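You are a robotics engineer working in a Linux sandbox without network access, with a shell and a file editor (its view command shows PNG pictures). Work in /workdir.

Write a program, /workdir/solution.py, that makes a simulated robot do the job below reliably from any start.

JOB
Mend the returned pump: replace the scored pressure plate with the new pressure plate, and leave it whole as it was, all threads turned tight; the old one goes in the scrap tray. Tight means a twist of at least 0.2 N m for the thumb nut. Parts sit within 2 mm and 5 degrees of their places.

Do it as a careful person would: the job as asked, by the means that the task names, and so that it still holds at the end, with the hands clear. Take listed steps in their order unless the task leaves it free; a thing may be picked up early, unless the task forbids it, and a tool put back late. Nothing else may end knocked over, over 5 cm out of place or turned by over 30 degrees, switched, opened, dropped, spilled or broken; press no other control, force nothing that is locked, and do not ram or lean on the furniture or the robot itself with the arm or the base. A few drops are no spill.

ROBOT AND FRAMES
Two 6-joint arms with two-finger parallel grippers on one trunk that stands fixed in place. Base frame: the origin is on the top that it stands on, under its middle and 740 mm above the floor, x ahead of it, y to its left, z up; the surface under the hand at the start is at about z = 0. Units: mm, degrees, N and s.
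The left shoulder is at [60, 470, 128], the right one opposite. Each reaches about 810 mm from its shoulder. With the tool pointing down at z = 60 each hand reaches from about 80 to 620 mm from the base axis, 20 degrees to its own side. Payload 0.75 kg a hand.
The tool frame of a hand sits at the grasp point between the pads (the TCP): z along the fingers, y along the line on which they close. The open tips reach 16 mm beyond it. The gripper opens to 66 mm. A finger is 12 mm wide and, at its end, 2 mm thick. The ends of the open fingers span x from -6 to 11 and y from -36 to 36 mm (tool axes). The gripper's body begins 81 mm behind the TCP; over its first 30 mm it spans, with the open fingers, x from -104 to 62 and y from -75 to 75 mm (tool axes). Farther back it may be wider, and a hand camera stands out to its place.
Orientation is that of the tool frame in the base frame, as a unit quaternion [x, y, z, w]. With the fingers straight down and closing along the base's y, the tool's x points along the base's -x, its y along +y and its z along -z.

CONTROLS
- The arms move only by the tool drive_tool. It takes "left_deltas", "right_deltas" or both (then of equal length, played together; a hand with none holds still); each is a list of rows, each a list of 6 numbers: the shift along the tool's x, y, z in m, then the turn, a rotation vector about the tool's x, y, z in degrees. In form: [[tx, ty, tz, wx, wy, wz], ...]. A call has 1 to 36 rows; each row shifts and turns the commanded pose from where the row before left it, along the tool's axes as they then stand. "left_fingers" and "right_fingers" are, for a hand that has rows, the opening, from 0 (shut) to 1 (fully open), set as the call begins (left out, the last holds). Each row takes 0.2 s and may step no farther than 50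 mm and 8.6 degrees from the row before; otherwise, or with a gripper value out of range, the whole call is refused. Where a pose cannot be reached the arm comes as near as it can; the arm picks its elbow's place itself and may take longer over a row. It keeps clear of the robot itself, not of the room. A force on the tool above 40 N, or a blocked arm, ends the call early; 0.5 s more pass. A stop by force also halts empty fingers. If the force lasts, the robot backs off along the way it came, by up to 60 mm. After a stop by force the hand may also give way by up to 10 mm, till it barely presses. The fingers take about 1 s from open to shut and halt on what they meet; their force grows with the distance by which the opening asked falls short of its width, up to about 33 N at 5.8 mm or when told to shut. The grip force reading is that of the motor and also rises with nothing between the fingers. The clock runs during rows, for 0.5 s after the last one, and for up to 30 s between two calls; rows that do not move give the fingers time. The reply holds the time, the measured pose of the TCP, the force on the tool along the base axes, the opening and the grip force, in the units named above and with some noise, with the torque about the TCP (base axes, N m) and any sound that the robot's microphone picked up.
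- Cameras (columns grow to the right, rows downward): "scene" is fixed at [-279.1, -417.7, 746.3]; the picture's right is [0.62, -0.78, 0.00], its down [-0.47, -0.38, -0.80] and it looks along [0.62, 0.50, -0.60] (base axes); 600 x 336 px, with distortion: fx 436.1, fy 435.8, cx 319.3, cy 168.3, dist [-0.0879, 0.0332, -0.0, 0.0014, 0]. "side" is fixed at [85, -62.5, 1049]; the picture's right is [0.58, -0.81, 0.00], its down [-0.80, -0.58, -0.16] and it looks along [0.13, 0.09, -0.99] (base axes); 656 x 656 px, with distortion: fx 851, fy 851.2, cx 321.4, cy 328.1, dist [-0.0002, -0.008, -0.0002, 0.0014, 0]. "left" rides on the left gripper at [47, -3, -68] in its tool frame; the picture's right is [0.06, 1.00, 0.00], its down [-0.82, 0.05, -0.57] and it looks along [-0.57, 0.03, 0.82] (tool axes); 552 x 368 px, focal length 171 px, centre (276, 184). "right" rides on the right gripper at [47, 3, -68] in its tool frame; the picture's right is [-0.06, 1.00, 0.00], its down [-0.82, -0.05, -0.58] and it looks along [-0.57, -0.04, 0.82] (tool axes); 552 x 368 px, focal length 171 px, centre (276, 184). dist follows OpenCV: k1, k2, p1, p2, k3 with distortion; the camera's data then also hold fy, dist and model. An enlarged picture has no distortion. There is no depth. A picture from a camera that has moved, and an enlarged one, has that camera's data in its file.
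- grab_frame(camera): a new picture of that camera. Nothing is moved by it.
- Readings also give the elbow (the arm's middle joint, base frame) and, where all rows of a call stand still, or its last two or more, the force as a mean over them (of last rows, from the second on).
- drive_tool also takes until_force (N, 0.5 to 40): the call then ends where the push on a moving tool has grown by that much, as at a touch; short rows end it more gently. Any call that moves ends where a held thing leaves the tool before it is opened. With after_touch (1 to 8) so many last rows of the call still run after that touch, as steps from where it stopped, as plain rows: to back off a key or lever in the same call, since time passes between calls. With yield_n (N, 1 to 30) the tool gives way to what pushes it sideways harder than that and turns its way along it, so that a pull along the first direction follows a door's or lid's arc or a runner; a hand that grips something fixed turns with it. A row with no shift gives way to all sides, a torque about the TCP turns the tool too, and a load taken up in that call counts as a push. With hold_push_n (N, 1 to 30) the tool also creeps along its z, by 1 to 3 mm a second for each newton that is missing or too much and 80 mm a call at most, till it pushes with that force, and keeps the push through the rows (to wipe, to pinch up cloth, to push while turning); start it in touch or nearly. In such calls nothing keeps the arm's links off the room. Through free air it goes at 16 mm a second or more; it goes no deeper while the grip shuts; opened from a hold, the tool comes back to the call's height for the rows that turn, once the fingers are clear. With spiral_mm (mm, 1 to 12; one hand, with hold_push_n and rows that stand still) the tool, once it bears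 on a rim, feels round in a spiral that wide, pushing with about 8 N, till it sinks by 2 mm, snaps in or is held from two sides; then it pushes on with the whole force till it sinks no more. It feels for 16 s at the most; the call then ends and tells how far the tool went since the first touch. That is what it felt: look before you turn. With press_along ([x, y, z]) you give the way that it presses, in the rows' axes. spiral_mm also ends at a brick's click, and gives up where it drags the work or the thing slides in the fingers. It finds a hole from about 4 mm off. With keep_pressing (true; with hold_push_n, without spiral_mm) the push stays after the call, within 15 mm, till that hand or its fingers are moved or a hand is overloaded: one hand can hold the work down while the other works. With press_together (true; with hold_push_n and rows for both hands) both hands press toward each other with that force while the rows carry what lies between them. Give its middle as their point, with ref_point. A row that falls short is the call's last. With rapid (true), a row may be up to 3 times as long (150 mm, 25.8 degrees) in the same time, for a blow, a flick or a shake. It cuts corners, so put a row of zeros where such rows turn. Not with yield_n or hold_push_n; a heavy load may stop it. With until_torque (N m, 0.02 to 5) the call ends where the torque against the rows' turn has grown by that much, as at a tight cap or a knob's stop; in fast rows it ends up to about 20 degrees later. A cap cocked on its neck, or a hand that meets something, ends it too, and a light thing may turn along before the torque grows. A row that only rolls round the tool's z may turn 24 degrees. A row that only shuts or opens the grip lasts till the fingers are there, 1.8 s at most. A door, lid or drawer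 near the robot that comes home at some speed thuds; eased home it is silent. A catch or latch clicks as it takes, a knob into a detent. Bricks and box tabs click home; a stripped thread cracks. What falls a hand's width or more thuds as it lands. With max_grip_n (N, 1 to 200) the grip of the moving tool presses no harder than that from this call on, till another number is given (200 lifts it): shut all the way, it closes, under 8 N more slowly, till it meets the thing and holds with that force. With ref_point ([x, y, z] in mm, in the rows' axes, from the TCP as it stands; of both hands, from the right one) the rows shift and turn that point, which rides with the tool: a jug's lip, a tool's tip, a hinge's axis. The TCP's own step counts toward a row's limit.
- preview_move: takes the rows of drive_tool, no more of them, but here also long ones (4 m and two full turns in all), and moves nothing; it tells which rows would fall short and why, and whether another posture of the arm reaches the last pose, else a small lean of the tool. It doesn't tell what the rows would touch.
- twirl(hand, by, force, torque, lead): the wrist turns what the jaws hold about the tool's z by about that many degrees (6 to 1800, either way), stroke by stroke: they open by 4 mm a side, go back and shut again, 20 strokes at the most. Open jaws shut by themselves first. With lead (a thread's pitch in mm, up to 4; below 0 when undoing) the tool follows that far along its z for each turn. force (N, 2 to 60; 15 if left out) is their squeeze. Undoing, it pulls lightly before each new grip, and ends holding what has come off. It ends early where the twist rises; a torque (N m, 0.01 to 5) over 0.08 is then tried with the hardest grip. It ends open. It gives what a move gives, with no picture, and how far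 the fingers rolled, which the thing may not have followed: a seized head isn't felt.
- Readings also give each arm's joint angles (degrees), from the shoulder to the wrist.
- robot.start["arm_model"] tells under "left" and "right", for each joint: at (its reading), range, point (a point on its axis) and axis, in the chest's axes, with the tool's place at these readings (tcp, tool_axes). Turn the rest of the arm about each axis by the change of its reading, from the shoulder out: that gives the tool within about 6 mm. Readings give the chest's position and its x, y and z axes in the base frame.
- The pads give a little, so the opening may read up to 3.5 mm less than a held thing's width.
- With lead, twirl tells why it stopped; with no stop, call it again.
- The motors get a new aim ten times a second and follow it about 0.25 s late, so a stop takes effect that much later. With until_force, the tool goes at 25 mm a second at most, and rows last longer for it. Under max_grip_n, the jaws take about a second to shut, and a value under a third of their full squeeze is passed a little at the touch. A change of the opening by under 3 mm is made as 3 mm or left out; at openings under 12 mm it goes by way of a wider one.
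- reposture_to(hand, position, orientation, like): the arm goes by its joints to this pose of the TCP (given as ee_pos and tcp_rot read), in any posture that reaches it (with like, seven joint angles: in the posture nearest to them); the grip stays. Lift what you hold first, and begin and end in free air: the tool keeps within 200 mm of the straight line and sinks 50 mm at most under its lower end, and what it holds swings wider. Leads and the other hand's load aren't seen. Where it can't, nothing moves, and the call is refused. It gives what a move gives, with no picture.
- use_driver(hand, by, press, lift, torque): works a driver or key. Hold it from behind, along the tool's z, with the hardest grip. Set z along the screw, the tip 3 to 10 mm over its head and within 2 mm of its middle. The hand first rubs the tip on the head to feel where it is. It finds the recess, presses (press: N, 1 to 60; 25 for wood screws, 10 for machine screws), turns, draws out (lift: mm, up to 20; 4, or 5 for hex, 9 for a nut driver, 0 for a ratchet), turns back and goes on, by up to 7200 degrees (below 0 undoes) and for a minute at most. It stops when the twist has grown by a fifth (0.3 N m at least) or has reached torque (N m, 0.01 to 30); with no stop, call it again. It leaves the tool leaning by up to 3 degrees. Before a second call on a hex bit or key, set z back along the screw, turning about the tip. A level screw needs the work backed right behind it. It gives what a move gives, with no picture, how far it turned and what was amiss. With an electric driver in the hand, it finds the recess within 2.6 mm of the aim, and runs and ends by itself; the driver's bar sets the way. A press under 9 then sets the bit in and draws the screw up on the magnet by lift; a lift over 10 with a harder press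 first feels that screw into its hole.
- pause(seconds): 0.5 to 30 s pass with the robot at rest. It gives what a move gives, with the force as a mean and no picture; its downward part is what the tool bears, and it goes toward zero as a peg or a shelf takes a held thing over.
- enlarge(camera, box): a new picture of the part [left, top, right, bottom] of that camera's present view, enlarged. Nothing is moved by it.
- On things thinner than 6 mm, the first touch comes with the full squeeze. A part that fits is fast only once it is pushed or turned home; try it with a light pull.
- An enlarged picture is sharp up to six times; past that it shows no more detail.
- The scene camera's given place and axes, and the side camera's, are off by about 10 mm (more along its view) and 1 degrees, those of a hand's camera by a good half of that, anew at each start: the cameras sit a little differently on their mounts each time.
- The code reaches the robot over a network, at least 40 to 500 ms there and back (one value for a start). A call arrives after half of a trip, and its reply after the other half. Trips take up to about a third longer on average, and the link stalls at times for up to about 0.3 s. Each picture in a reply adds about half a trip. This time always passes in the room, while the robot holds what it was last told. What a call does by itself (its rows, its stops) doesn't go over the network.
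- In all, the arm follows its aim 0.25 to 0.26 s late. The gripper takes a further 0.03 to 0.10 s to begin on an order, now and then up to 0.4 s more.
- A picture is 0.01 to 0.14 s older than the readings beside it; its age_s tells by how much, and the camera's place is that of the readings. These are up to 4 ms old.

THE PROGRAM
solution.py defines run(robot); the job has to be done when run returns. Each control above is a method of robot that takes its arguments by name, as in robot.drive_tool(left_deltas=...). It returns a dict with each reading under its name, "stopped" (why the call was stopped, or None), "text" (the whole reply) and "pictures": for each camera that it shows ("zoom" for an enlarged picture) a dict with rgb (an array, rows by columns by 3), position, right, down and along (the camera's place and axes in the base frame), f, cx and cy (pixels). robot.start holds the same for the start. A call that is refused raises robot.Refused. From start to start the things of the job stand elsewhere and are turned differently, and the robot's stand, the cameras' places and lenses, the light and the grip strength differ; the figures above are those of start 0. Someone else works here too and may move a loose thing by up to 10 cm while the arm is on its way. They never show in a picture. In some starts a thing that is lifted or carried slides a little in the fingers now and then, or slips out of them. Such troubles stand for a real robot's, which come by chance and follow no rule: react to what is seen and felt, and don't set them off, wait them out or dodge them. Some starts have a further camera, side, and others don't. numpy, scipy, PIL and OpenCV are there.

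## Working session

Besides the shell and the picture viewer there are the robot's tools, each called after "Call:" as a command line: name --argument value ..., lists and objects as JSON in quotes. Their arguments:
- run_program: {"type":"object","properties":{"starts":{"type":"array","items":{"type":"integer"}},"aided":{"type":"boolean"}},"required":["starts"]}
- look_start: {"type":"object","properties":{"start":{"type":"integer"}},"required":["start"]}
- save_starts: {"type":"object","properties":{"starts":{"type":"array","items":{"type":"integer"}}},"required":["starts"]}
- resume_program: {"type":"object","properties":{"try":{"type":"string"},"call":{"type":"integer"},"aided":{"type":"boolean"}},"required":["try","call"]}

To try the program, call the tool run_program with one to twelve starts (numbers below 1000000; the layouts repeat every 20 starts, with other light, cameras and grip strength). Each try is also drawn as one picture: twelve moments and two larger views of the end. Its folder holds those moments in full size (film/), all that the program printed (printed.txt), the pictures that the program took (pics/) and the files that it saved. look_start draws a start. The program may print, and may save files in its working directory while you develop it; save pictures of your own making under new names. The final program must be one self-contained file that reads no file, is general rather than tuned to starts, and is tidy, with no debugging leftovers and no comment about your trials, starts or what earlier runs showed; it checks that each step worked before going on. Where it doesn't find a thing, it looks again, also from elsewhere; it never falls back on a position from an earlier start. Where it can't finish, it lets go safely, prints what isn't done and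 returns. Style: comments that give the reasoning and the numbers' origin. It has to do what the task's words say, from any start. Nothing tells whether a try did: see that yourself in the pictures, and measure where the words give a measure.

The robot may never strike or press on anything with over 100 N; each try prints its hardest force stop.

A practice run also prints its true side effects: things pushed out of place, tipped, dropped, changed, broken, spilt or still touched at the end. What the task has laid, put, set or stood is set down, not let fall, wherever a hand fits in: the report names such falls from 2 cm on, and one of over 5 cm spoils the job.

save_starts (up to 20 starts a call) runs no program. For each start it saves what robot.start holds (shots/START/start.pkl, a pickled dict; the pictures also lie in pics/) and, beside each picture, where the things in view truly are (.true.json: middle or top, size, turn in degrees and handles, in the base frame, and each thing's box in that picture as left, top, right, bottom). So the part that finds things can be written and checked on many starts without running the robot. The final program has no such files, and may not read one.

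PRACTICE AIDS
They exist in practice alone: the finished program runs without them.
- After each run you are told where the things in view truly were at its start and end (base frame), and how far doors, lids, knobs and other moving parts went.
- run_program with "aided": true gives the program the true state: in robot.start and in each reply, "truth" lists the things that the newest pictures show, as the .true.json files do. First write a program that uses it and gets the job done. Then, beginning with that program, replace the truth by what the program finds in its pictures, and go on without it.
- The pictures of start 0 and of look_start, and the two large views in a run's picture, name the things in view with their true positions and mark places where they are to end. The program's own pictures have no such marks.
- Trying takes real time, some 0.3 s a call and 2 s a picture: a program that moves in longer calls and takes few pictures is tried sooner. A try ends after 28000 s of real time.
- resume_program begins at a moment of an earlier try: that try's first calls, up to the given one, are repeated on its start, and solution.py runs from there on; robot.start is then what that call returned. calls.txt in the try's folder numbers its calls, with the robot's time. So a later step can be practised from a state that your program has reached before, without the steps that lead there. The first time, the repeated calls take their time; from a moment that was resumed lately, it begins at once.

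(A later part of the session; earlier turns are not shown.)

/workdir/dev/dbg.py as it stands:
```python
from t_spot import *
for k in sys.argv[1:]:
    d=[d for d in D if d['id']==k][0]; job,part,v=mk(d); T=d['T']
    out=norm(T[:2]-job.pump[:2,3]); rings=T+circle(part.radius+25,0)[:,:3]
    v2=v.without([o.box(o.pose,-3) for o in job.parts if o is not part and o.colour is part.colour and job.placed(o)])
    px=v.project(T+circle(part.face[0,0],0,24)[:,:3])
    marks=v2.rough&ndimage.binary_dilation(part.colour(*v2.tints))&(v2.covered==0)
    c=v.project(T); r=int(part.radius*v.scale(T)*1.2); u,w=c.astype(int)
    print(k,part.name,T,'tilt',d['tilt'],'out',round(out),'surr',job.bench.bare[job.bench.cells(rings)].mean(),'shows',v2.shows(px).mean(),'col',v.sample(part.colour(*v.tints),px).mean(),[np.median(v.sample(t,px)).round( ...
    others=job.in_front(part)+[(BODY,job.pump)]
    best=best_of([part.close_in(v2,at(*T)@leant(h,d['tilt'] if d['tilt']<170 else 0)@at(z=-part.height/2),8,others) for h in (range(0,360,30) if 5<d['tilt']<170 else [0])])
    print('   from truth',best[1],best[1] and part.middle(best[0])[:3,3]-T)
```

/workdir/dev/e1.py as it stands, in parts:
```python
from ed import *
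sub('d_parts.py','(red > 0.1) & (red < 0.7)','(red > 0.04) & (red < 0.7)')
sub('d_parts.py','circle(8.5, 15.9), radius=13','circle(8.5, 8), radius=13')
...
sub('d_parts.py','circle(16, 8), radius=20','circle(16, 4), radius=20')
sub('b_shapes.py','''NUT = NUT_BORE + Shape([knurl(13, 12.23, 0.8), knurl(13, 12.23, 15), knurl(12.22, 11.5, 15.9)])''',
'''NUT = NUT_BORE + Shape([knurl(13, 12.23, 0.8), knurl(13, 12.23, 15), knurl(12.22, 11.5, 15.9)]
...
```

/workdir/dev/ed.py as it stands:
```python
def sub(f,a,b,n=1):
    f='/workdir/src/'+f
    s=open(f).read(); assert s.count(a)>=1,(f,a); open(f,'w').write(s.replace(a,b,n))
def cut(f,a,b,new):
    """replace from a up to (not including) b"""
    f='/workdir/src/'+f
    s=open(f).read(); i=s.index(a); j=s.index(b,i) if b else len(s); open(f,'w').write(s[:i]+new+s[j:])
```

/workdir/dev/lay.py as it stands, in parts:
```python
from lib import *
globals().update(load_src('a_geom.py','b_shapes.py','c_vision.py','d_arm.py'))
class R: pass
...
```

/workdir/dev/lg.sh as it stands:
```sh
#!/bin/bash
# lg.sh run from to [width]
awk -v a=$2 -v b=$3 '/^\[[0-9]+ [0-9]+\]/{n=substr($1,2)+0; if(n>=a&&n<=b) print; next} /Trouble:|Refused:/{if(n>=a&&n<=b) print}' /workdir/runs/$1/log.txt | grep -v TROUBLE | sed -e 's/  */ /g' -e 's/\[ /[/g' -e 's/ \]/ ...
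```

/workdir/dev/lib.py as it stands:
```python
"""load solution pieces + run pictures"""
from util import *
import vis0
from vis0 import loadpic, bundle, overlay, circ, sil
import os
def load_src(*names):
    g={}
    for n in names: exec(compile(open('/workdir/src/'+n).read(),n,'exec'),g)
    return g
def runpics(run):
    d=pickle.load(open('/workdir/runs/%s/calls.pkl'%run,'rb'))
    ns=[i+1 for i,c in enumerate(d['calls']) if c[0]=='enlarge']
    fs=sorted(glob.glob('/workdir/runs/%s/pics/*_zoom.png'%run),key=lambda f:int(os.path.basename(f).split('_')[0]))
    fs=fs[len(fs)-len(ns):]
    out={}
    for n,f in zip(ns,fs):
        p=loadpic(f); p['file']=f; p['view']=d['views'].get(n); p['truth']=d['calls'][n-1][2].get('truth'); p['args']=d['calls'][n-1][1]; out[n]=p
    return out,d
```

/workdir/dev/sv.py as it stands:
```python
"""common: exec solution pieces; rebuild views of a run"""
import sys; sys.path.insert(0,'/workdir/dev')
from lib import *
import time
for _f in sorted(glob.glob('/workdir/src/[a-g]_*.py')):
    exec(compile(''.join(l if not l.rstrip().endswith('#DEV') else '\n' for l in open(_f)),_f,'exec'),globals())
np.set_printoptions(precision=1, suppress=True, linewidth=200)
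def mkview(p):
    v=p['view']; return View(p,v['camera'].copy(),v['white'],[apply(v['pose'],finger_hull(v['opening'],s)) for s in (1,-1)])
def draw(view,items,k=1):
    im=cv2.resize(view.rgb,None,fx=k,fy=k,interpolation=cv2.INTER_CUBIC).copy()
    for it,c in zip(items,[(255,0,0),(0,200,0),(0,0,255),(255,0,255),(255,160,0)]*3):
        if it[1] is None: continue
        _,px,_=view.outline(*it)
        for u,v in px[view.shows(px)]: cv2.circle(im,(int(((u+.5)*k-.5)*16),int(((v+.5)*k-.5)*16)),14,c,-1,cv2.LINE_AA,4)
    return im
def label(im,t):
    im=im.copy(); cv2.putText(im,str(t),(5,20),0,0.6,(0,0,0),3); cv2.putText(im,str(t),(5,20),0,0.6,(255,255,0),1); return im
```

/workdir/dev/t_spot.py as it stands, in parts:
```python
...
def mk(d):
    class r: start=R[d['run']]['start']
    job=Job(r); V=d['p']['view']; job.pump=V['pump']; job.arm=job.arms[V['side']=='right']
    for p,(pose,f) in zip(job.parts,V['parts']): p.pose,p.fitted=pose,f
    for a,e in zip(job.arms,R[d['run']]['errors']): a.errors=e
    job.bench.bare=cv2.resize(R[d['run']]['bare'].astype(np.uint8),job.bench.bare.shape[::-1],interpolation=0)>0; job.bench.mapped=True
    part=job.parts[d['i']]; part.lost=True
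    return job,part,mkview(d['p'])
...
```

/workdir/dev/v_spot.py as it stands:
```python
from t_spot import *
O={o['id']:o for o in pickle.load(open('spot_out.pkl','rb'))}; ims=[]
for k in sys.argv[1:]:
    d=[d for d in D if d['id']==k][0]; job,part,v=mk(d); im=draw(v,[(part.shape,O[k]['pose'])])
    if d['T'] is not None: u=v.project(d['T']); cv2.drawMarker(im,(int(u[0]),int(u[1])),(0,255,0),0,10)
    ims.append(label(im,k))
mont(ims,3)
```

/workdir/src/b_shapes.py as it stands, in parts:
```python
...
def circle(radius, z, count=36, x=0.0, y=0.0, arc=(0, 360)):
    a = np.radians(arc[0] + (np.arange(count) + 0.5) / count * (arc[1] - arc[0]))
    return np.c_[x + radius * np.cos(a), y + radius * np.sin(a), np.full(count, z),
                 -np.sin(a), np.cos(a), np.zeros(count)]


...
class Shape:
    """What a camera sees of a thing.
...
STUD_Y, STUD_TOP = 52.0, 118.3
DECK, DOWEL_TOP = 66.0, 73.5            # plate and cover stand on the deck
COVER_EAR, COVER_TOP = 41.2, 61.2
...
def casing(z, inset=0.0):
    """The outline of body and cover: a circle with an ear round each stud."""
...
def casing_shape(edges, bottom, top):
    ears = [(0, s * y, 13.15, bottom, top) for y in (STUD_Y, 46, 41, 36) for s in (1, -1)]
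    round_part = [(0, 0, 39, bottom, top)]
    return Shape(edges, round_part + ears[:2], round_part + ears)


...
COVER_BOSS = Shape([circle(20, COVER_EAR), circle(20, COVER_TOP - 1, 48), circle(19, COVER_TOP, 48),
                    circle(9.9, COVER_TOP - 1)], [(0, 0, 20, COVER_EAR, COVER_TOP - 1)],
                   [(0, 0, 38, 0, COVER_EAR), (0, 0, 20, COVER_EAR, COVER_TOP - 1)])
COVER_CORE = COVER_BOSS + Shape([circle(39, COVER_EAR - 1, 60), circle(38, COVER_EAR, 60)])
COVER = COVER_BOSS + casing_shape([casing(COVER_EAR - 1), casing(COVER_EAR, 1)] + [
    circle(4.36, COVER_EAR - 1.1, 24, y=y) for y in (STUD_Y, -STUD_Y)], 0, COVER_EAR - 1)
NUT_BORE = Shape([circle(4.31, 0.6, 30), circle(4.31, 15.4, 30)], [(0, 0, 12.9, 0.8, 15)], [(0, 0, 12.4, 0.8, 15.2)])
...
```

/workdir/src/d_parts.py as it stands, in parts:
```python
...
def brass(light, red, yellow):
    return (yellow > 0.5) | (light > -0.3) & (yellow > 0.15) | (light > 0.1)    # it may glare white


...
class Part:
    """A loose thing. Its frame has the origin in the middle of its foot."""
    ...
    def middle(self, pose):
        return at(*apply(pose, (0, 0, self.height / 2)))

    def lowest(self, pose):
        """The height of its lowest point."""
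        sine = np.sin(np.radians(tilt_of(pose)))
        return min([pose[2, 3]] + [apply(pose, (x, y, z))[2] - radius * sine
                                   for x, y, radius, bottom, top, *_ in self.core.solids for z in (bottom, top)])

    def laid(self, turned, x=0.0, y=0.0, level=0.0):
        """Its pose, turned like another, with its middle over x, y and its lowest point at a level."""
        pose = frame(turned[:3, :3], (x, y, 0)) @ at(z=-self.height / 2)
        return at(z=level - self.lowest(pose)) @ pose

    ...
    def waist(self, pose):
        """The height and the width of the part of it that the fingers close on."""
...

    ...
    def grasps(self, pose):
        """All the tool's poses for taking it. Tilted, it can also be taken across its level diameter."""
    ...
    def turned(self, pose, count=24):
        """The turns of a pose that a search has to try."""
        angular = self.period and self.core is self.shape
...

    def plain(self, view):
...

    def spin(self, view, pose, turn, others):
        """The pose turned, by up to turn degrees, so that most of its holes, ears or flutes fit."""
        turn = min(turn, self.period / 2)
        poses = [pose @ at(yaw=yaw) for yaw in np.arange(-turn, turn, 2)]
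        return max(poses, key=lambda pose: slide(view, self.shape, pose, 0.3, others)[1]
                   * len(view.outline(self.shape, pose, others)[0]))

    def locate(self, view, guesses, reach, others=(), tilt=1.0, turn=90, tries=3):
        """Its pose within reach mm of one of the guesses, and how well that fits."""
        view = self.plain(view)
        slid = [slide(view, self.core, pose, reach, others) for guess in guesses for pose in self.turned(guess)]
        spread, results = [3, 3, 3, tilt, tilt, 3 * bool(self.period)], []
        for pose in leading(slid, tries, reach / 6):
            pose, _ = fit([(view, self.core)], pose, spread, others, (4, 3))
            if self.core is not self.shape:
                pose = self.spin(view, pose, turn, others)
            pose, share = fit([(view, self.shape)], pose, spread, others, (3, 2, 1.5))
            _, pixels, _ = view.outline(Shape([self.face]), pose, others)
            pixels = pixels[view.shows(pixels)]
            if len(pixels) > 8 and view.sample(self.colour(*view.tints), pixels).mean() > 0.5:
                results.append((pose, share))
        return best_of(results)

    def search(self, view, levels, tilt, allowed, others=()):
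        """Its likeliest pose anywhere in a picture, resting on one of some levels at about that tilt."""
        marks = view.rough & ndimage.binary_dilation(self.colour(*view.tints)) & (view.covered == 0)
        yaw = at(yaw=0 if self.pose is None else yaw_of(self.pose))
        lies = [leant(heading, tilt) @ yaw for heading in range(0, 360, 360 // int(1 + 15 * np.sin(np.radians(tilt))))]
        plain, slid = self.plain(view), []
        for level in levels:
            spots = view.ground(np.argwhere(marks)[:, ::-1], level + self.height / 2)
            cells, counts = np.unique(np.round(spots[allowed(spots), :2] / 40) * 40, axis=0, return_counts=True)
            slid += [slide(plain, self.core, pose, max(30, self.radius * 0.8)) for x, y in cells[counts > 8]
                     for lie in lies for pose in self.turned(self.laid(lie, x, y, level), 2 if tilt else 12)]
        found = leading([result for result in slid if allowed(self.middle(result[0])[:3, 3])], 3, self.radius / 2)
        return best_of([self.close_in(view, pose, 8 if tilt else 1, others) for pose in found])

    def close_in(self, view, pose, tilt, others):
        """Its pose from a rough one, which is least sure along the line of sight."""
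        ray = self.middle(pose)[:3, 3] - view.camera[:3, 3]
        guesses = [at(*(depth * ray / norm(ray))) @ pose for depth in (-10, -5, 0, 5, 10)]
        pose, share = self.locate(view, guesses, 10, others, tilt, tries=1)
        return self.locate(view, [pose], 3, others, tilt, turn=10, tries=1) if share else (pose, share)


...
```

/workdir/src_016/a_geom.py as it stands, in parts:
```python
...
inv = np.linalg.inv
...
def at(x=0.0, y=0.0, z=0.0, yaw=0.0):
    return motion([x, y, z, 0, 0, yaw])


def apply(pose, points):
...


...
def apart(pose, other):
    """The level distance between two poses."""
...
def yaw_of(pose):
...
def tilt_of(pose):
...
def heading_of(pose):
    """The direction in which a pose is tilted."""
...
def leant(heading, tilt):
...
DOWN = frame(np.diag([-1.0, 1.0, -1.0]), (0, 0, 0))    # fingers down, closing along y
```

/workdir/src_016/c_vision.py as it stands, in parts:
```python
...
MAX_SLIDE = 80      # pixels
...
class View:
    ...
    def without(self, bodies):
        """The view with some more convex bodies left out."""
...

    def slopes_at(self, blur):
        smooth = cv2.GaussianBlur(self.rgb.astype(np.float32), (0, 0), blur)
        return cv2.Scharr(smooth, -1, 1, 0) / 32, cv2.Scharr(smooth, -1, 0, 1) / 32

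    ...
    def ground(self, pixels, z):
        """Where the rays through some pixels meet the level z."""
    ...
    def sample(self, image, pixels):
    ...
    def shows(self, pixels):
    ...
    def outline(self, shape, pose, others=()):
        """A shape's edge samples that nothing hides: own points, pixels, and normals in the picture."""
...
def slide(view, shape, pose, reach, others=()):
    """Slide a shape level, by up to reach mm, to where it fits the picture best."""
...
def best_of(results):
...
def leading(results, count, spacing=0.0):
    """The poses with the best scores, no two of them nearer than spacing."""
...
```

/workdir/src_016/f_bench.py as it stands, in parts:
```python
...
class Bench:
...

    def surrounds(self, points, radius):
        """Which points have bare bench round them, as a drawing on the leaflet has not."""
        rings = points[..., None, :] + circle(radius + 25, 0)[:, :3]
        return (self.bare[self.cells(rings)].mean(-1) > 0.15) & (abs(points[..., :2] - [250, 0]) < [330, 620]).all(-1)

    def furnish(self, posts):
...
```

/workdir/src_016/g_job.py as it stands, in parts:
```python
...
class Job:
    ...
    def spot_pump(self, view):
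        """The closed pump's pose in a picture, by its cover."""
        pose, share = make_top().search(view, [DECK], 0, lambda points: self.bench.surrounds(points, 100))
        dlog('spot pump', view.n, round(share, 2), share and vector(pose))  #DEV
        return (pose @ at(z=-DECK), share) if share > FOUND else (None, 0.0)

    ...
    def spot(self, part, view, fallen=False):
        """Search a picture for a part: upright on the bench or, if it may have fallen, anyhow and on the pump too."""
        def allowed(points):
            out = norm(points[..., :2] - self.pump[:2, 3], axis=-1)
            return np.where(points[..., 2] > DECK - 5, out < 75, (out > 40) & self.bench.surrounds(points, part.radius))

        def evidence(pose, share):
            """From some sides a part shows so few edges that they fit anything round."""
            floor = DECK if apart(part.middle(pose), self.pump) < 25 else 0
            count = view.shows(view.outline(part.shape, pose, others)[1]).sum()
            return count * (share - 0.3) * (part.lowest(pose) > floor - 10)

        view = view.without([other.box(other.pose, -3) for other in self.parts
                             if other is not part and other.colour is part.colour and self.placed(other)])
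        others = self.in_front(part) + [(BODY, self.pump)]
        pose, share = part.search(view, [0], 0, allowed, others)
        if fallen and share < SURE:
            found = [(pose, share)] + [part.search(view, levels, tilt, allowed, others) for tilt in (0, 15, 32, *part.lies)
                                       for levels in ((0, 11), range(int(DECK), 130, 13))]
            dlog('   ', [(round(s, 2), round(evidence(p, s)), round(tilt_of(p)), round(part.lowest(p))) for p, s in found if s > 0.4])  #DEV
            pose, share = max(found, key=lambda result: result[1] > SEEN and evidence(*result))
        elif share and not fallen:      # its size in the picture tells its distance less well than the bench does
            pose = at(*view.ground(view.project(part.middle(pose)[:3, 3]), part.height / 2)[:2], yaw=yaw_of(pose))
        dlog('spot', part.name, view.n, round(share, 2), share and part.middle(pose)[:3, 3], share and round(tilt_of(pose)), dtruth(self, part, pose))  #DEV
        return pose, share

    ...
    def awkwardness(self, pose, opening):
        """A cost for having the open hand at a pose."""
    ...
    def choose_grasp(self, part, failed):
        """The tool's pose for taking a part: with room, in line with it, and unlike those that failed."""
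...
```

```bash
cd /workdir/dev; cat > dbg2.py <<'EOF'
from t_spot import *
import sv
_ci=Part.close_in
def ci(s,view,pose,tilt,others):
    r=_ci(s,view,pose,tilt,others)
    print('  cand',(s.middle(pose)[:3,3]-T).round(),round(tilt_of(pose)),'sl %.2f'%slide(s.plain(view),s.core,pose,1)[1],'->',round(r[1],2),r[1] and (s.middle(r[0])[:3,3]-T).round(),r[1] and round(tilt_of(r[0])))
    return r
Part.close_in=ci
for k in sys.argv[1:]:
    d=[d for d in D if d['id']==k][0]; job,part,v=mk(d); T=d['T']; print(k)
    job.spot(part,v,True)
EOF
python3 dbg2.py 34:366 | head -20;  python3 dbg2.py 35:314 28:185| grep -v "] [0-3][0-9]* sl"; python3 dbg2.py 26:317 | awk '$0 !~ /-> 0\.[0-3]/'
```

```text
34:366
  cand [ 37.  50. -70.] 0 sl 0.20 -> 0.0 0.0 0.0
  cand [ 38. -68. -70.] 0 sl 0.24 -> 0.0 0.0 0.0
  cand [-14. -73. -70.] 0 sl 0.10 -> 0.0 0.0 0.0
  cand [ 32.  48. -59.] 0 sl 0.18 -> 0.0 0.0 0.0
  cand [ 38. -68. -70.] 0 sl 0.24 -> 0.0 0.0 0.0
  cand [ 24. -68. -59.] 0 sl 0.18 -> 0.0 0.0 0.0
  cand [-4. -1.  9.] 0 sl 0.41 -> 0.36 [-2. -1. -2.] 1
  cand [-11.  -7.  35.] 0 sl 0.14 -> 0.26 [-8. -7. 33.] 4
  cand [-32. -40.  -4.] 0 sl 0.15 -> 0.0 0.0 0.0
  cand [ 32. -67. -63.] 15 sl 0.28 -> 0.0 0.0 0.0
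  cand [ 34.  49. -63.] 15 sl 0.26 -> 0.0 0.0 0.0
  cand [ 29.  44. -52.] 15 sl 0.20 -> 0.0 0.0 0.0
  cand [-3.  1.  3.] 15 sl 0.41 -> 0.34 [-2.  0.  1.] 7
  cand [-8. -3. 29.] 15 sl 0.29 -> 0.26 [-6. -4. 31.] 13
  cand [-12.   0.  42.] 15 sl 0.14 -> 0.21 [-17.   1.  47.] 15
  cand [ 34.  46. -46.] 32 sl 0.23 -> 0.0 0.0 0.0
  cand [-12. -58. -57.] 32 sl 0.19 -> 0.0 0.0 0.0
  cand [ 21.  41. -57.] 32 sl 0.08 -> 0.0 0.0 0.0
  cand [-9. -5.  9.] 32 sl 0.17 -> 0.22 [-8. -6. -2.] 33
35:314
  cand [  54.   52. -108.] 90 sl 0.52 -> 0.0 0.0 0.0
  cand [ 50.  50. -97.] 90 sl 0.49 -> 0.0 0.0 0.0
  cand [  54.   23. -108.] 90 sl 0.56 -> 0.0 0.0 0.0
  cand [-29.   8. -42.] 90 sl 0.45 -> 0.0 0.0 0.0
  cand [-27.   7. -42.] 90 sl 0.47 -> 0.0 0.0 0.0
  cand [-30.   6. -29.] 90 sl 0.40 -> 0.0 0.0 0.0
28:185
  cand [19. -6. -1.] 90 sl 0.60 -> 0.0 0.0 0.0
  cand [-20. -10.  -1.] 90 sl 0.58 -> 0.0 0.0 0.0
  cand [ 18. -13.  10.] 90 sl 0.59 -> 0.0 0.0 0.0
26:317
  cand [ 0.  0. -0.] 0 sl 0.94 -> 0.65 [ 1. -0. -2.] 1
  cand [ 90. 121.  -0.] 0 sl 0.69 -> 0.49 [ 93. 122.  -3.] 2
  cand [192.  58.  -0.] 0 sl 0.65 -> 0.52 [189.  60.  -1.] 1
  cand [ 0.  0. -0.] 0 sl 0.94 -> 0.65 [ 1. -0. -2.] 1
  cand [-1.  4. 11.] 0 sl 0.88 -> 0.65 [ 0. -0. -2.] 0
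  cand [ 90. 121.  -0.] 0 sl 0.69 -> 0.49 [ 93. 122.  -3.] 2
  cand [-0.  1.  4.] 15 sl 0.86 -> 0.69 [ 1. -2. -6.] 19
  cand [-2.  5. 15.] 15 sl 0.79 -> 0.65 [ 1. -1. -4.] 2
  cand [191.  58.   4.] 15 sl 0.74 -> 0.52 [189.  59.   1.] 6
  cand [149.  -5. 122.] 15 sl 0.28 -> 0.54 [156. -10. 117.] 17
  cand [156. -12. 109.] 15 sl 0.28 -> 0.61 [166. -16. 104.] 29
  cand [-0.  3.  9.] 32 sl 0.86 -> 0.69 [ 1. -2. -6.] 20
  cand [300. -82.   9.] 32 sl 0.74 -> 0.75 [304. -89.   4.] 33
  cand [186.  59.   9.] 32 sl 0.69 -> 0.51 [190.  59.  -1.] 6
  cand [133.   6. 127.] 32 sl 0.60 -> 0.66 [144.   8. 121.] 34
  cand [150.  -4. 114.] 32 sl 0.52 -> 0.56 [161.  -9. 109.] 33
  cand [148. -22. 114.] 32 sl 0.39 -> 0.53 [154.  -6. 114.] 32
  cand [79. 44. 16.] 90 sl 0.49 -> 0.67 [88. 40. -0.] 82
  cand [78. 46. 27.] 90 sl 0.49 -> 0.66 [86. 41.  8.] 82
  cand [74. 40. 27.] 90 sl 0.56 -> 0.4 [82. 40. 27.] 89
```

```bash
cd /workdir/dev; cat > e2.py <<'EOF'
from ed import *
sub('d_parts.py','(light > -0.3) & (yellow > 0.15)','(light > -0.3) & (yellow > 0.1)')
sub('c_vision.py','''    def slopes_at(self''','''    def within(self, mask):
        """The view in which a search meets only the edges inside a mask."""
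        view = copy.copy(self)
        view.edge_maps = self.edge_maps * np.pad(mask, MAX_SLIDE)
        return view

    def slopes_at(self''')
sub('d_parts.py','''    def spin(self, view''','''    def coloured(self, view, pose, others):
        """Whether a picture has the part's colour at a pose."""
        _, pixels, _ = view.outline(Shape([self.face]), pose, others)
        pixels = pixels[view.shows(pixels)]
        return len(pixels) > 8 and self.colour(*(view.sample(tint, pixels) for tint in view.tints)).mean() > 0.5

    def spin(self, view''')
cut('d_parts.py','''            _, pixels, _ = view.outline(Shape([self.face]), pose, others)
            pixels = pixels[view.shows(pixels)]
            if len''','''                results.append((pose, share))''','''            if self.coloured(view, pose, others):
''')
cut('d_parts.py','''        marks = view.rough & ndimage''','''    def close_in''','''        marks = ndimage.binary_dilation(self.colour(*view.tints), iterations=3) & (view.covered == 0)
        yaw = at(yaw=0 if self.pose is None else yaw_of(self.pose))
        lies = [leant(heading, tilt) @ yaw for heading in range(0, 360, 360 // int(1 + 15 * np.sin(np.radians(tilt))))]
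        plain, slid = self.plain(view).within(marks), []
        shape = self.shape if self.period < 30 and tilt == 90 else self.core    # from the side a nut is all flutes
        for level in levels:
            spots = view.ground(np.argwhere(marks & view.rough)[:, ::-1], level + self.height / 2)
            cells, counts = np.unique(np.round(spots[allowed(spots), :2] / 40) * 40, axis=0, return_counts=True)
            slid += [slide(plain, shape, pose, max(30, self.radius * 0.8)) for x, y in cells[counts > 8]
                     for lie in lies for pose in self.turned(self.laid(lie, x, y, level), 2 if tilt else 12)]
        slid = [(pose, score) for pose, score in slid if allowed(self.middle(pose)[:3, 3]) and self.coloured(view, pose, ())]
        return best_of([self.close_in(view, pose, 8 if tilt else 1, others) for pose in leading(slid, 3, self.radius / 2)])

''')
cut('g_job.py','''        def evidence(pose, share):''','''        view = view.without(''','''        def evidence(pose, share):
            """From some sides a part shows so few edges that they fit anything; and it is likelier to lie than to lean."""
            _, pixels, _ = view.outline(part.shape, pose, others)
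            length = len(np.unique(pixels[view.shows(pixels)] // 4, axis=0))
            leans = min(abs(tilt_of(pose) - rest) for rest in (0, 180, *part.lies)) > 8
            floor = DECK if apart(part.middle(pose), self.pump) < 25 else 0
            return length * (share - 0.3 - 0.06 * leans) * (part.lowest(pose) > floor - 10)

''')
EOF
python3 e2.py; cd ..; ./mk.sh; cd dev; time python3 t_spot.py
```

```text
26 nut z22 t23: 63 71 
26 nut z8 t0: 70 69 
26 ring z4 t180: 65 
26 ring zNone tNone: [320 FALSE 52 e999 t26] 
26 ring z4 t180: 76 67 
28 nut z13 t90: [178 FALSE 62 e14 t89] - 62 63 63 57 62 
30 spring z7 t180: 94 88 
30 plate zNone tNone: [290 FALSE 78 e999 t0] 
30 plate z15 t0: 76 
30 plate z18 t131: - - 
30 plate zNone tNone: [342 FALSE 51 e999 t131] 
30 plate z18 t131: [346 20 e392 t1] 
30 plate zNone tNone: [350 FALSE 67 e999 t131] 
30 plate z18 t131: 64 68 56 64 
32 nut z8 t180: 66 71 
32 nut z8 t0: 62 68 64 
32 ring z4 t0: 69 70 
32 spring z7 t180: 97 87 98 86 
32 plate z15 t0: 82 80 74 84 
32 ring z4 t0: 70 68 
32 cover z31 t180: [685 FALSE 68 e181 t96] [687 FALSE 58 e131 t96] [695 36 e151 t2] [698 FALSE 47 e124 t77] [702 FALSE 47 e25 t32] [705 27 e178 t4] [710 FALSE 54 e126 t35] 
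34 nut z8 t0: 62 71 63 63 
34 ring z4 t180: 65 54 
34 spring z82 t0: 90 84 
34 plate z85 t10: 70 [366 0 e999 t0] 70 [372 0 e999 t0] 66 [378 0 e999 t0] 70 
34 plate zNone tNone: [409 FALSE 69 e999 t37] 
34 plate z15 t0: 88 77 
34 spring z7 t0: [543 0 e999 t0] [546 FALSE 91 e12 t2] 84 
34 ring z93 t180: 55 51 55 52 
34 cover z39 t90: 68 70 64 
35 nut z8 t180: 70 66 68 66 
35 nut z123 t0: 65 71 
35 nut z120 t90: 57 51 53 [325 FALSE 71 e20 t90] 57 52 - 
36 nut zNone tNone: [101 FALSE 49 e999 t38] 
38 nut z8 t180: 67 69 
38 ring z83 t49: 68 79 
38 spring z7 t180: 81 90 
38 plate z15 t0: 85 78 84 78 
38 ring z93 t0: 58 72 
38 cover z31 t0: 65 69 
38 nut z13 t90: 62 58 61 68 63 64 
38 nut z8 t180: 72 66 
38 nut z8 t0: - - - - 71 66 
45 nut z8 t0: 67 69 
45 cover z39 t90: [224 FALSE 52 e137 t87] - [231 24 e61 t1] [235 FALSE 57 e257 t97] - [242 FALSE 48 e164 t99] - 
ok 95 false 17 time 4.391582298969877
real	5m6.834s
user	10m2.611s
sys	0m4.698s
```

```bash
cd /workdir/dev; python3 v_spot.py 32:685 32:687 32:698 32:702 32:705 32:710 45:224 45:231 45:235
```

```text
(no output)
```

View /workdir/dev/m1.png

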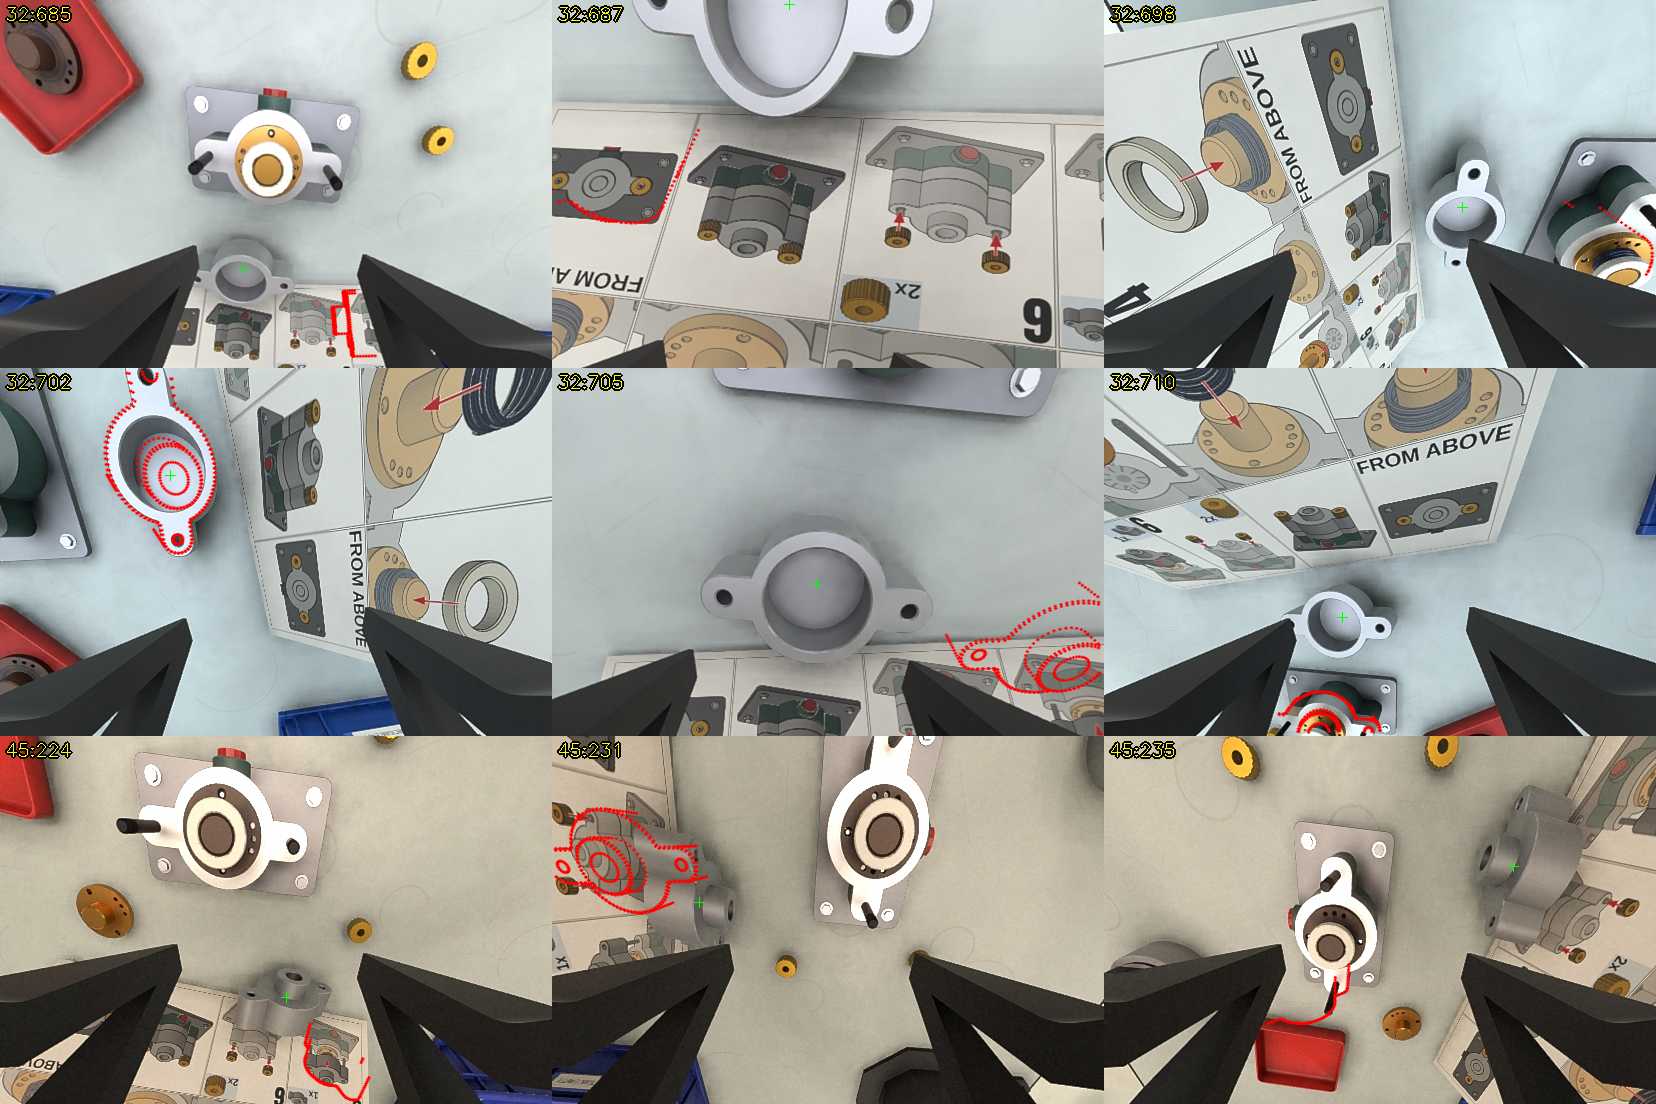

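```bash
cd /workdir/dev; cat > e3.py <<'EOF'
from ed import *
sub('b_shapes.py','''COVER_CORE = COVER_BOSS + Shape([circle(39, COVER_EAR - 1, 60), circle(38, COVER_EAR, 60)])
COVER = COVER_BOSS + casing_shape([casing(COVER_EAR - 1), casing(COVER_EAR, 1)] + [
    circle(4.36, COVER_EAR - 1.1, 24, y=y) for y in (STUD_Y, -STUD_Y)], 0, COVER_EAR - 1)''',
'''COVER_CORE = COVER_BOSS + Shape([circle(39, COVER_EAR - 1, 60), circle(38, COVER_EAR, 60)])
COVER = COVER_BOSS + casing_shape([casing(0), casing(COVER_EAR - 1), casing(COVER_EAR, 1)] + [
    circle(4.36, z, 24, y=y) for y in (STUD_Y, -STUD_Y) for z in (0, COVER_EAR - 1.1)], 0, COVER_EAR - 1)''')
sub('b_shapes.py','''circle(9.9, COVER_TOP - 1)], [''','''circle(9.9, COVER_TOP - 1), circle(29.5, 0, 60)], [''')
sub('f_bench.py','''    def surrounds(self, points, radius):
        """Which points have bare bench round them, as a drawing on the leaflet has not."""
        rings = points[..., None, :] + circle(radius + 25, 0)[:, :3]
        return (self.bare[self.cells(rings)].mean(-1) > 0.15) & (abs(points[..., :2] - [250, 0]) < [330, 620]).all(-1)
''','''    def surrounds(self, points, radius, share):
        """Which points have bare bench under them or round them, as a drawing on the leaflet has not."""
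        rings = points[..., None, :] + circle(radius + 25, 0)[:, :3]
        inside = (abs(points[..., :2] - [250, 0]) < [330, 620]).all(-1)
        return inside & (self.bare[self.cells(points)] | (self.bare[self.cells(rings)].mean(-1) > share))
''')
sub('g_job.py','self.bench.surrounds(points, 100))','self.bench.surrounds(points, 100, 0.15))')
sub('g_job.py','''            return np.where(points[..., 2] > DECK - 5, out < 75, (out > 40) & self.bench.surrounds(points, part.radius))''',
'''            on_bench = self.bench.surrounds(points, part.radius, 0.6 if fallen else 0.15)
            return np.where(points[..., 2] > DECK - 5, out < 75, on_bench & (out > 40))''')
EOF
python3 e3.py; cd ..; ./mk.sh; cd dev; time python3 t_spot.py '(32:[67]|45:2|34:[46]|26:3|36|38:5)'; for r in 26 35; do grep -n "force stop\|stopped\|>> drive" /workdir/runs/016_start$r/log.txt | grep -v "torque grew\|out of reach" | cut -c1-260 | head -5; done
```

```text
26 ring z4 t180: 65 
26 ring zNone tNone: [320 FALSE 52 e999 t26] 
26 ring z4 t180: 76 67 
32 ring z4 t0: 70 68 
32 cover z31 t180: [685 37 e14 t5] - [695 25 e18 t0] [698 29 e24 t3] [702 29 e12 t4] [705 27 e13 t5] [710 FALSE 49 e126 t35] 
34 plate z15 t0: 88 77 
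34 ring z93 t180: 55 51 55 52 
34 cover z39 t90: [675 32 e22 t1] [678 25 e20 t4] [681 7 e58 t1] 
36 nut zNone tNone: [101 FALSE 49 e999 t38] 
38 cover z31 t0: 66 68 
45 cover z39 t90: [224 32 e32 t4] - [231 20 e103 t0] [235 26 e178 t1] - [242 FALSE 66 e152 t95] - 
ok 13 false 4 time 9.003025181153241
99:[128 277]   >> drive_tool {} stopped in row 36 (left hand): the force on the tool passed its limit at 52 N (the readings are from after the stop); the commanded pose is now the measured one []
106:    raise Trouble(reply["stopped"])
107:<run_path>.Trouble: stopped in row 36 (left hand): the force on the tool passed its limit at 52 N (the readings are from after the stop); the commanded pose is now the measured one
156:[242 491]   >> drive_tool {} stopped in row 33 (left hand): the held thing left the tool; the commanded pose is now the measured one ['heard: thud']
163:    raise Trouble(reply["stopped"])
71:[97 215]   >> drive_tool {'left_fingers': 0.5681818181818182} None ['heard: thud']
95:[126 262]   >> drive_tool {} stopped in row 1 (left hand): the force on the tool passed its limit at 44 N (the readings are from after the stop); the commanded pose is now the measured one []
102:    raise Trouble(reply["stopped"])
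103:<run_path>.Trouble: stopped in row 1 (left hand): the force on the tool passed its limit at 44 N (the readings are from after the stop); the commanded pose is now the measured one
109:[145 287]   >> drive_tool {} stopped in row 1 (left hand): the force on the tool passed its limit at 63 N (the readings are from after the stop); the commanded pose is now the measured one []
real	2m34.849s
user	5m1.795s
sys	0m3.717s
```

```bash
cd /workdir/dev; grep -n "circle(29.5" ../src/b_shapes.py; grep -n "surrounds" ../src/*.py | cut -c1-160; python3 dbg.py 34:675 34:678 34:681 45:235; python3 dbg2.py 34:678 | grep "] 90 sl"
```

```text
131:                    circle(9.9, COVER_TOP - 1), circle(29.5, 0, 60)], [(0, 0, 20, COVER_EAR, COVER_TOP - 1)],
../src/f_bench.py:37:    def surrounds(self, points, radius, share):
../src/g_job.py:127:        pose, share = make_top().search(view, [DECK], 0, lambda points: self.bench.surrounds(points, 100, 0.15))
../src/g_job.py:154:            on_bench = self.bench.surrounds(points, part.radius, 0.6 if fallen else 0.15)
34:675 cover [513.  166.4  39. ] tilt 90 out 193 surr 0.4166666666666667 shows 1.0 col 0.875 [np.float64(-0.54), np.float64(-0.02), np.float64(-0.02)] marks 6580
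   from truth 0.6810452291741876 [ 2.3  1.3 -1.4]
34:678 cover [513.  166.4  39. ] tilt 90 out 193 surr 0.4166666666666667 shows 1.0 col 0.875 [np.float64(-0.58), np.float64(-0.01), np.float64(-0.02)] marks 8338
   from truth 0.7100873652960945 [1.3 0.8 0.9]
34:681 cover [513.  166.4  39. ] tilt 90 out 193 surr 0.4166666666666667 shows 1.0 col 1.0 [np.float64(-0.38), np.float64(0.01), np.float64(-0.03)] marks 14811
   from truth 0.6646246590381836 [ 1.1 -1.8 -3.1]
45:235 cover [379.7 165.7  39. ] tilt 90 out 174 surr 0.5555555555555556 shows 1.0 col 0.9583333333333334 [np.float64(-0.55), np.float64(-0.0), np.float64(-0.03)] marks 7914
   from truth 0.6575574332983357 [ 1.1  0.6 -1. ]
  cand [-238.  -28.   10.] 90 sl 0.14 -> 0.17 [-240.  -32.    1.] 94
  cand [-134.    3.   -1.] 90 sl 0.37 -> 0.28 [-139.   12.    6.] 89
  cand [-154.  -31.   -1.] 90 sl 0.24 -> 0.3 [-159.  -32.   -6.] 87
  cand [-229.  -26.   65.] 90 sl 0.19 -> 0.25 [-232.  -33.   56.] 95
  cand [-191.  -19.   65.] 90 sl 0.16 -> 0.24 [-188.  -10.   67.] 88
  cand [-147.  -50.   91.] 90 sl 0.32 -> 0.25 [-141.  -43.   83.] 93
```

```bash
cd /workdir/dev; cat > e4.py <<'EOF'
from ed import *
sub('g_job.py','0.6 if fallen else 0.15','0.35 if fallen else 0.15')
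sub('g_job.py','''            length = len(np.unique(pixels[view.shows(pixels)] // 4, axis=0))
''','''            pixels = pixels[view.shows(pixels)]
            length = len(np.unique(pixels // 4, axis=0)) * (2 * len(pixels) > len(view.outline(part.shape, pose)[0]))
''')
EOF
python3 e4.py; ./lg.sh 016_start26 112 140 170; echo; ./lg.sh 016_start35 100 150 170
```

```text
125 settle 0.7 False 14 [-5.7 0.2 -4.3] -> [-4.6 -1.5 -0.4 0 0.8 -2.1]
127 travel left [233.3 54.4 72.5] 128 level 170
128 >> drive_tool {} stopped in row 36 (left hand): the force on the tool passed its limit at 52 N (the readings are from after the stop); the commanded pose is now the m
<run_path>.Trouble: stopped in row 36 (left hand): the force on the tool passed its limit at 52 N (the readings are from after the stop); the commanded pose is now the me
131 travel left [238.5 47.8 68.] 172 level 170
133 check thumb nut 133 0.79 [-0.2 -0.3 0.8 0.2 0.1 -0.1] T:[0.6 -1.1 2.2] z22 y-12 t23

101 travel left [218.1 216.8 191.] 0 level 0
103 spot thumb nut 103 0.81 [214.8 274.2 4.] 1 T:[0.2 2.7 -4.] z8 y-29 t180
103 travel left [214.8 274.2 72.] -60 level 150
105 spot thumb nut 105 0.72 [214.8 272 8.9] 0 T:[0.2 0.5 0.9] z8 y-29 t180
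106 travel left [214.6 272 48.9] 41 level 130
109 check thumb nut 109 0.72 [-0.1 -0.2 0.2 0 0.4 0.3] T:[0.2 0.3 1.1] z8 y-29 t180
123 settle 1.5 False 14 [-4.1 -1.4 -5.7] -> [-2.9 -1.2 -1 0.4 0.4 -1.8]
125 check thumb nut 125 0.72 [0.5 0.5 -0.4 0.1 0 0.] T:[1.8 0.9 0.7] z8 y-29 t180
126 >> drive_tool {} stopped in row 1 (left hand): the force on the tool passed its limit at 44 N (the readings are from after the stop); the commanded pose is now the me
<run_path>.Trouble: stopped in row 1 (left hand): the force on the tool passed its limit at 44 N (the readings are from after the stop); the commanded pose is now the mea
129 travel left [215.4 272.3 48.7] 41 level 150
131 check thumb nut 131 0.74 [-1.1 0.8 0.3 0 0.1 0.1] T:[0.6 0.6 1.] z8 y-29 t180
142 settle 1.5 True 11 [-5.4 1 -7.4] -> [-1.1 -2 1.2 -0.5 -0.1 -1.]
144 check thumb nut 144 0.73 [0.3 0 -0.1 -0.1 -0.2 0.1] T:[1 0.7 0.9] z8 y-29 t180
145 >> drive_tool {} stopped in row 1 (left hand): the force on the tool passed its limit at 63 N (the readings are from after the stop); the commanded pose is now the me
<run_path>.Trouble: stopped in row 1 (left hand): the force on the tool passed its limit at 63 N (the readings are from after the stop); the commanded pose is now the mea
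148 travel left [214.6 273.2 48.9] 41 level 140
150 check thumb nut 150 0.74 [-1 0.3 -0.1 0.1 0.2 -0.2] T:[0.9 -0.1 0.8] z8 y-29 t180
```

```bash
cd /workdir/dev; cat > dbg3.py <<'EOF'
from t_spot import *
for k,n in (('35:105',125),('26:107',127)):
    ds=[d for d in D if d['id'].startswith(k.split(':')[0]+':') and d['T'] is not None and int(d['id'].split(':')[1])<n]; d=ds[-1]
    job,part,v=mk(d); part.pose,_=job.spot(part,v,True); part.lost=False; job.width=part.waist(part.pose)[1]
    job.arm.joints=d['p']['view']['joints']
    print(d['id'],'rel pump',(inv(job.pump)@part.middle(part.pose))[:3,3],tilt_of(part.pose),heading_of(part.pose))
    g=job.choose_grasp(part,[]); print('chosen yaw',yaw_of(g@DOWN),'lean',tilt_of(g@DOWN),heading_of(g@DOWN),job.awkwardness(g,job.opening))
    for s in (1,-1): print('  stud top in tool',apply(inv(g)@job.pump,(0,s*STUD_Y,STUD_TOP)))
    print(sorted((round(job.awkwardness(g,job.opening)),round(yaw_of(g@DOWN)),round(tilt_of(g@DOWN))) for g in part.grasps(part.pose))[:8])
EOF
python3 dbg3.py
```

```text
35:105 rel pump [ -4.7 111.5   8.8] 0.3754019553973986 -152.45738937090348
chosen yaw 40.88001777542884 lean 0.3754019553973986 -152.45738937090348 1151.0974655732784
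  stud top in tool [ 36.  -47.2 -98.1]
  stud top in tool [ 106.4 -123.8  -98.5]
[(1151, 41, 0), (1254, 71, 0), (1362, 56, 0), (1378, 161, 0), (1442, 26, 0), (1448, -154, 0), (1481, -34, 0), (1486, -139, 0)]
26:105 rel pump [39.3 63.5 22.7] 22.623746226474054 -52.86247426039964
chosen yaw -169.5615419900077 lean 22.623746226474072 -52.86247426039963 2554.4604905689084
  stud top in tool [-57.7 -26.8 -70.8]
  stud top in tool [ -79.    70.1 -102. ]
[(2554, -170, 23), (2590, -53, 0), (2677, 161, 23), (2704, -53, 8), (2816, 176, 23), (2823, -155, 23), (2837, 127, 15), (2916, 129, 23)]
```

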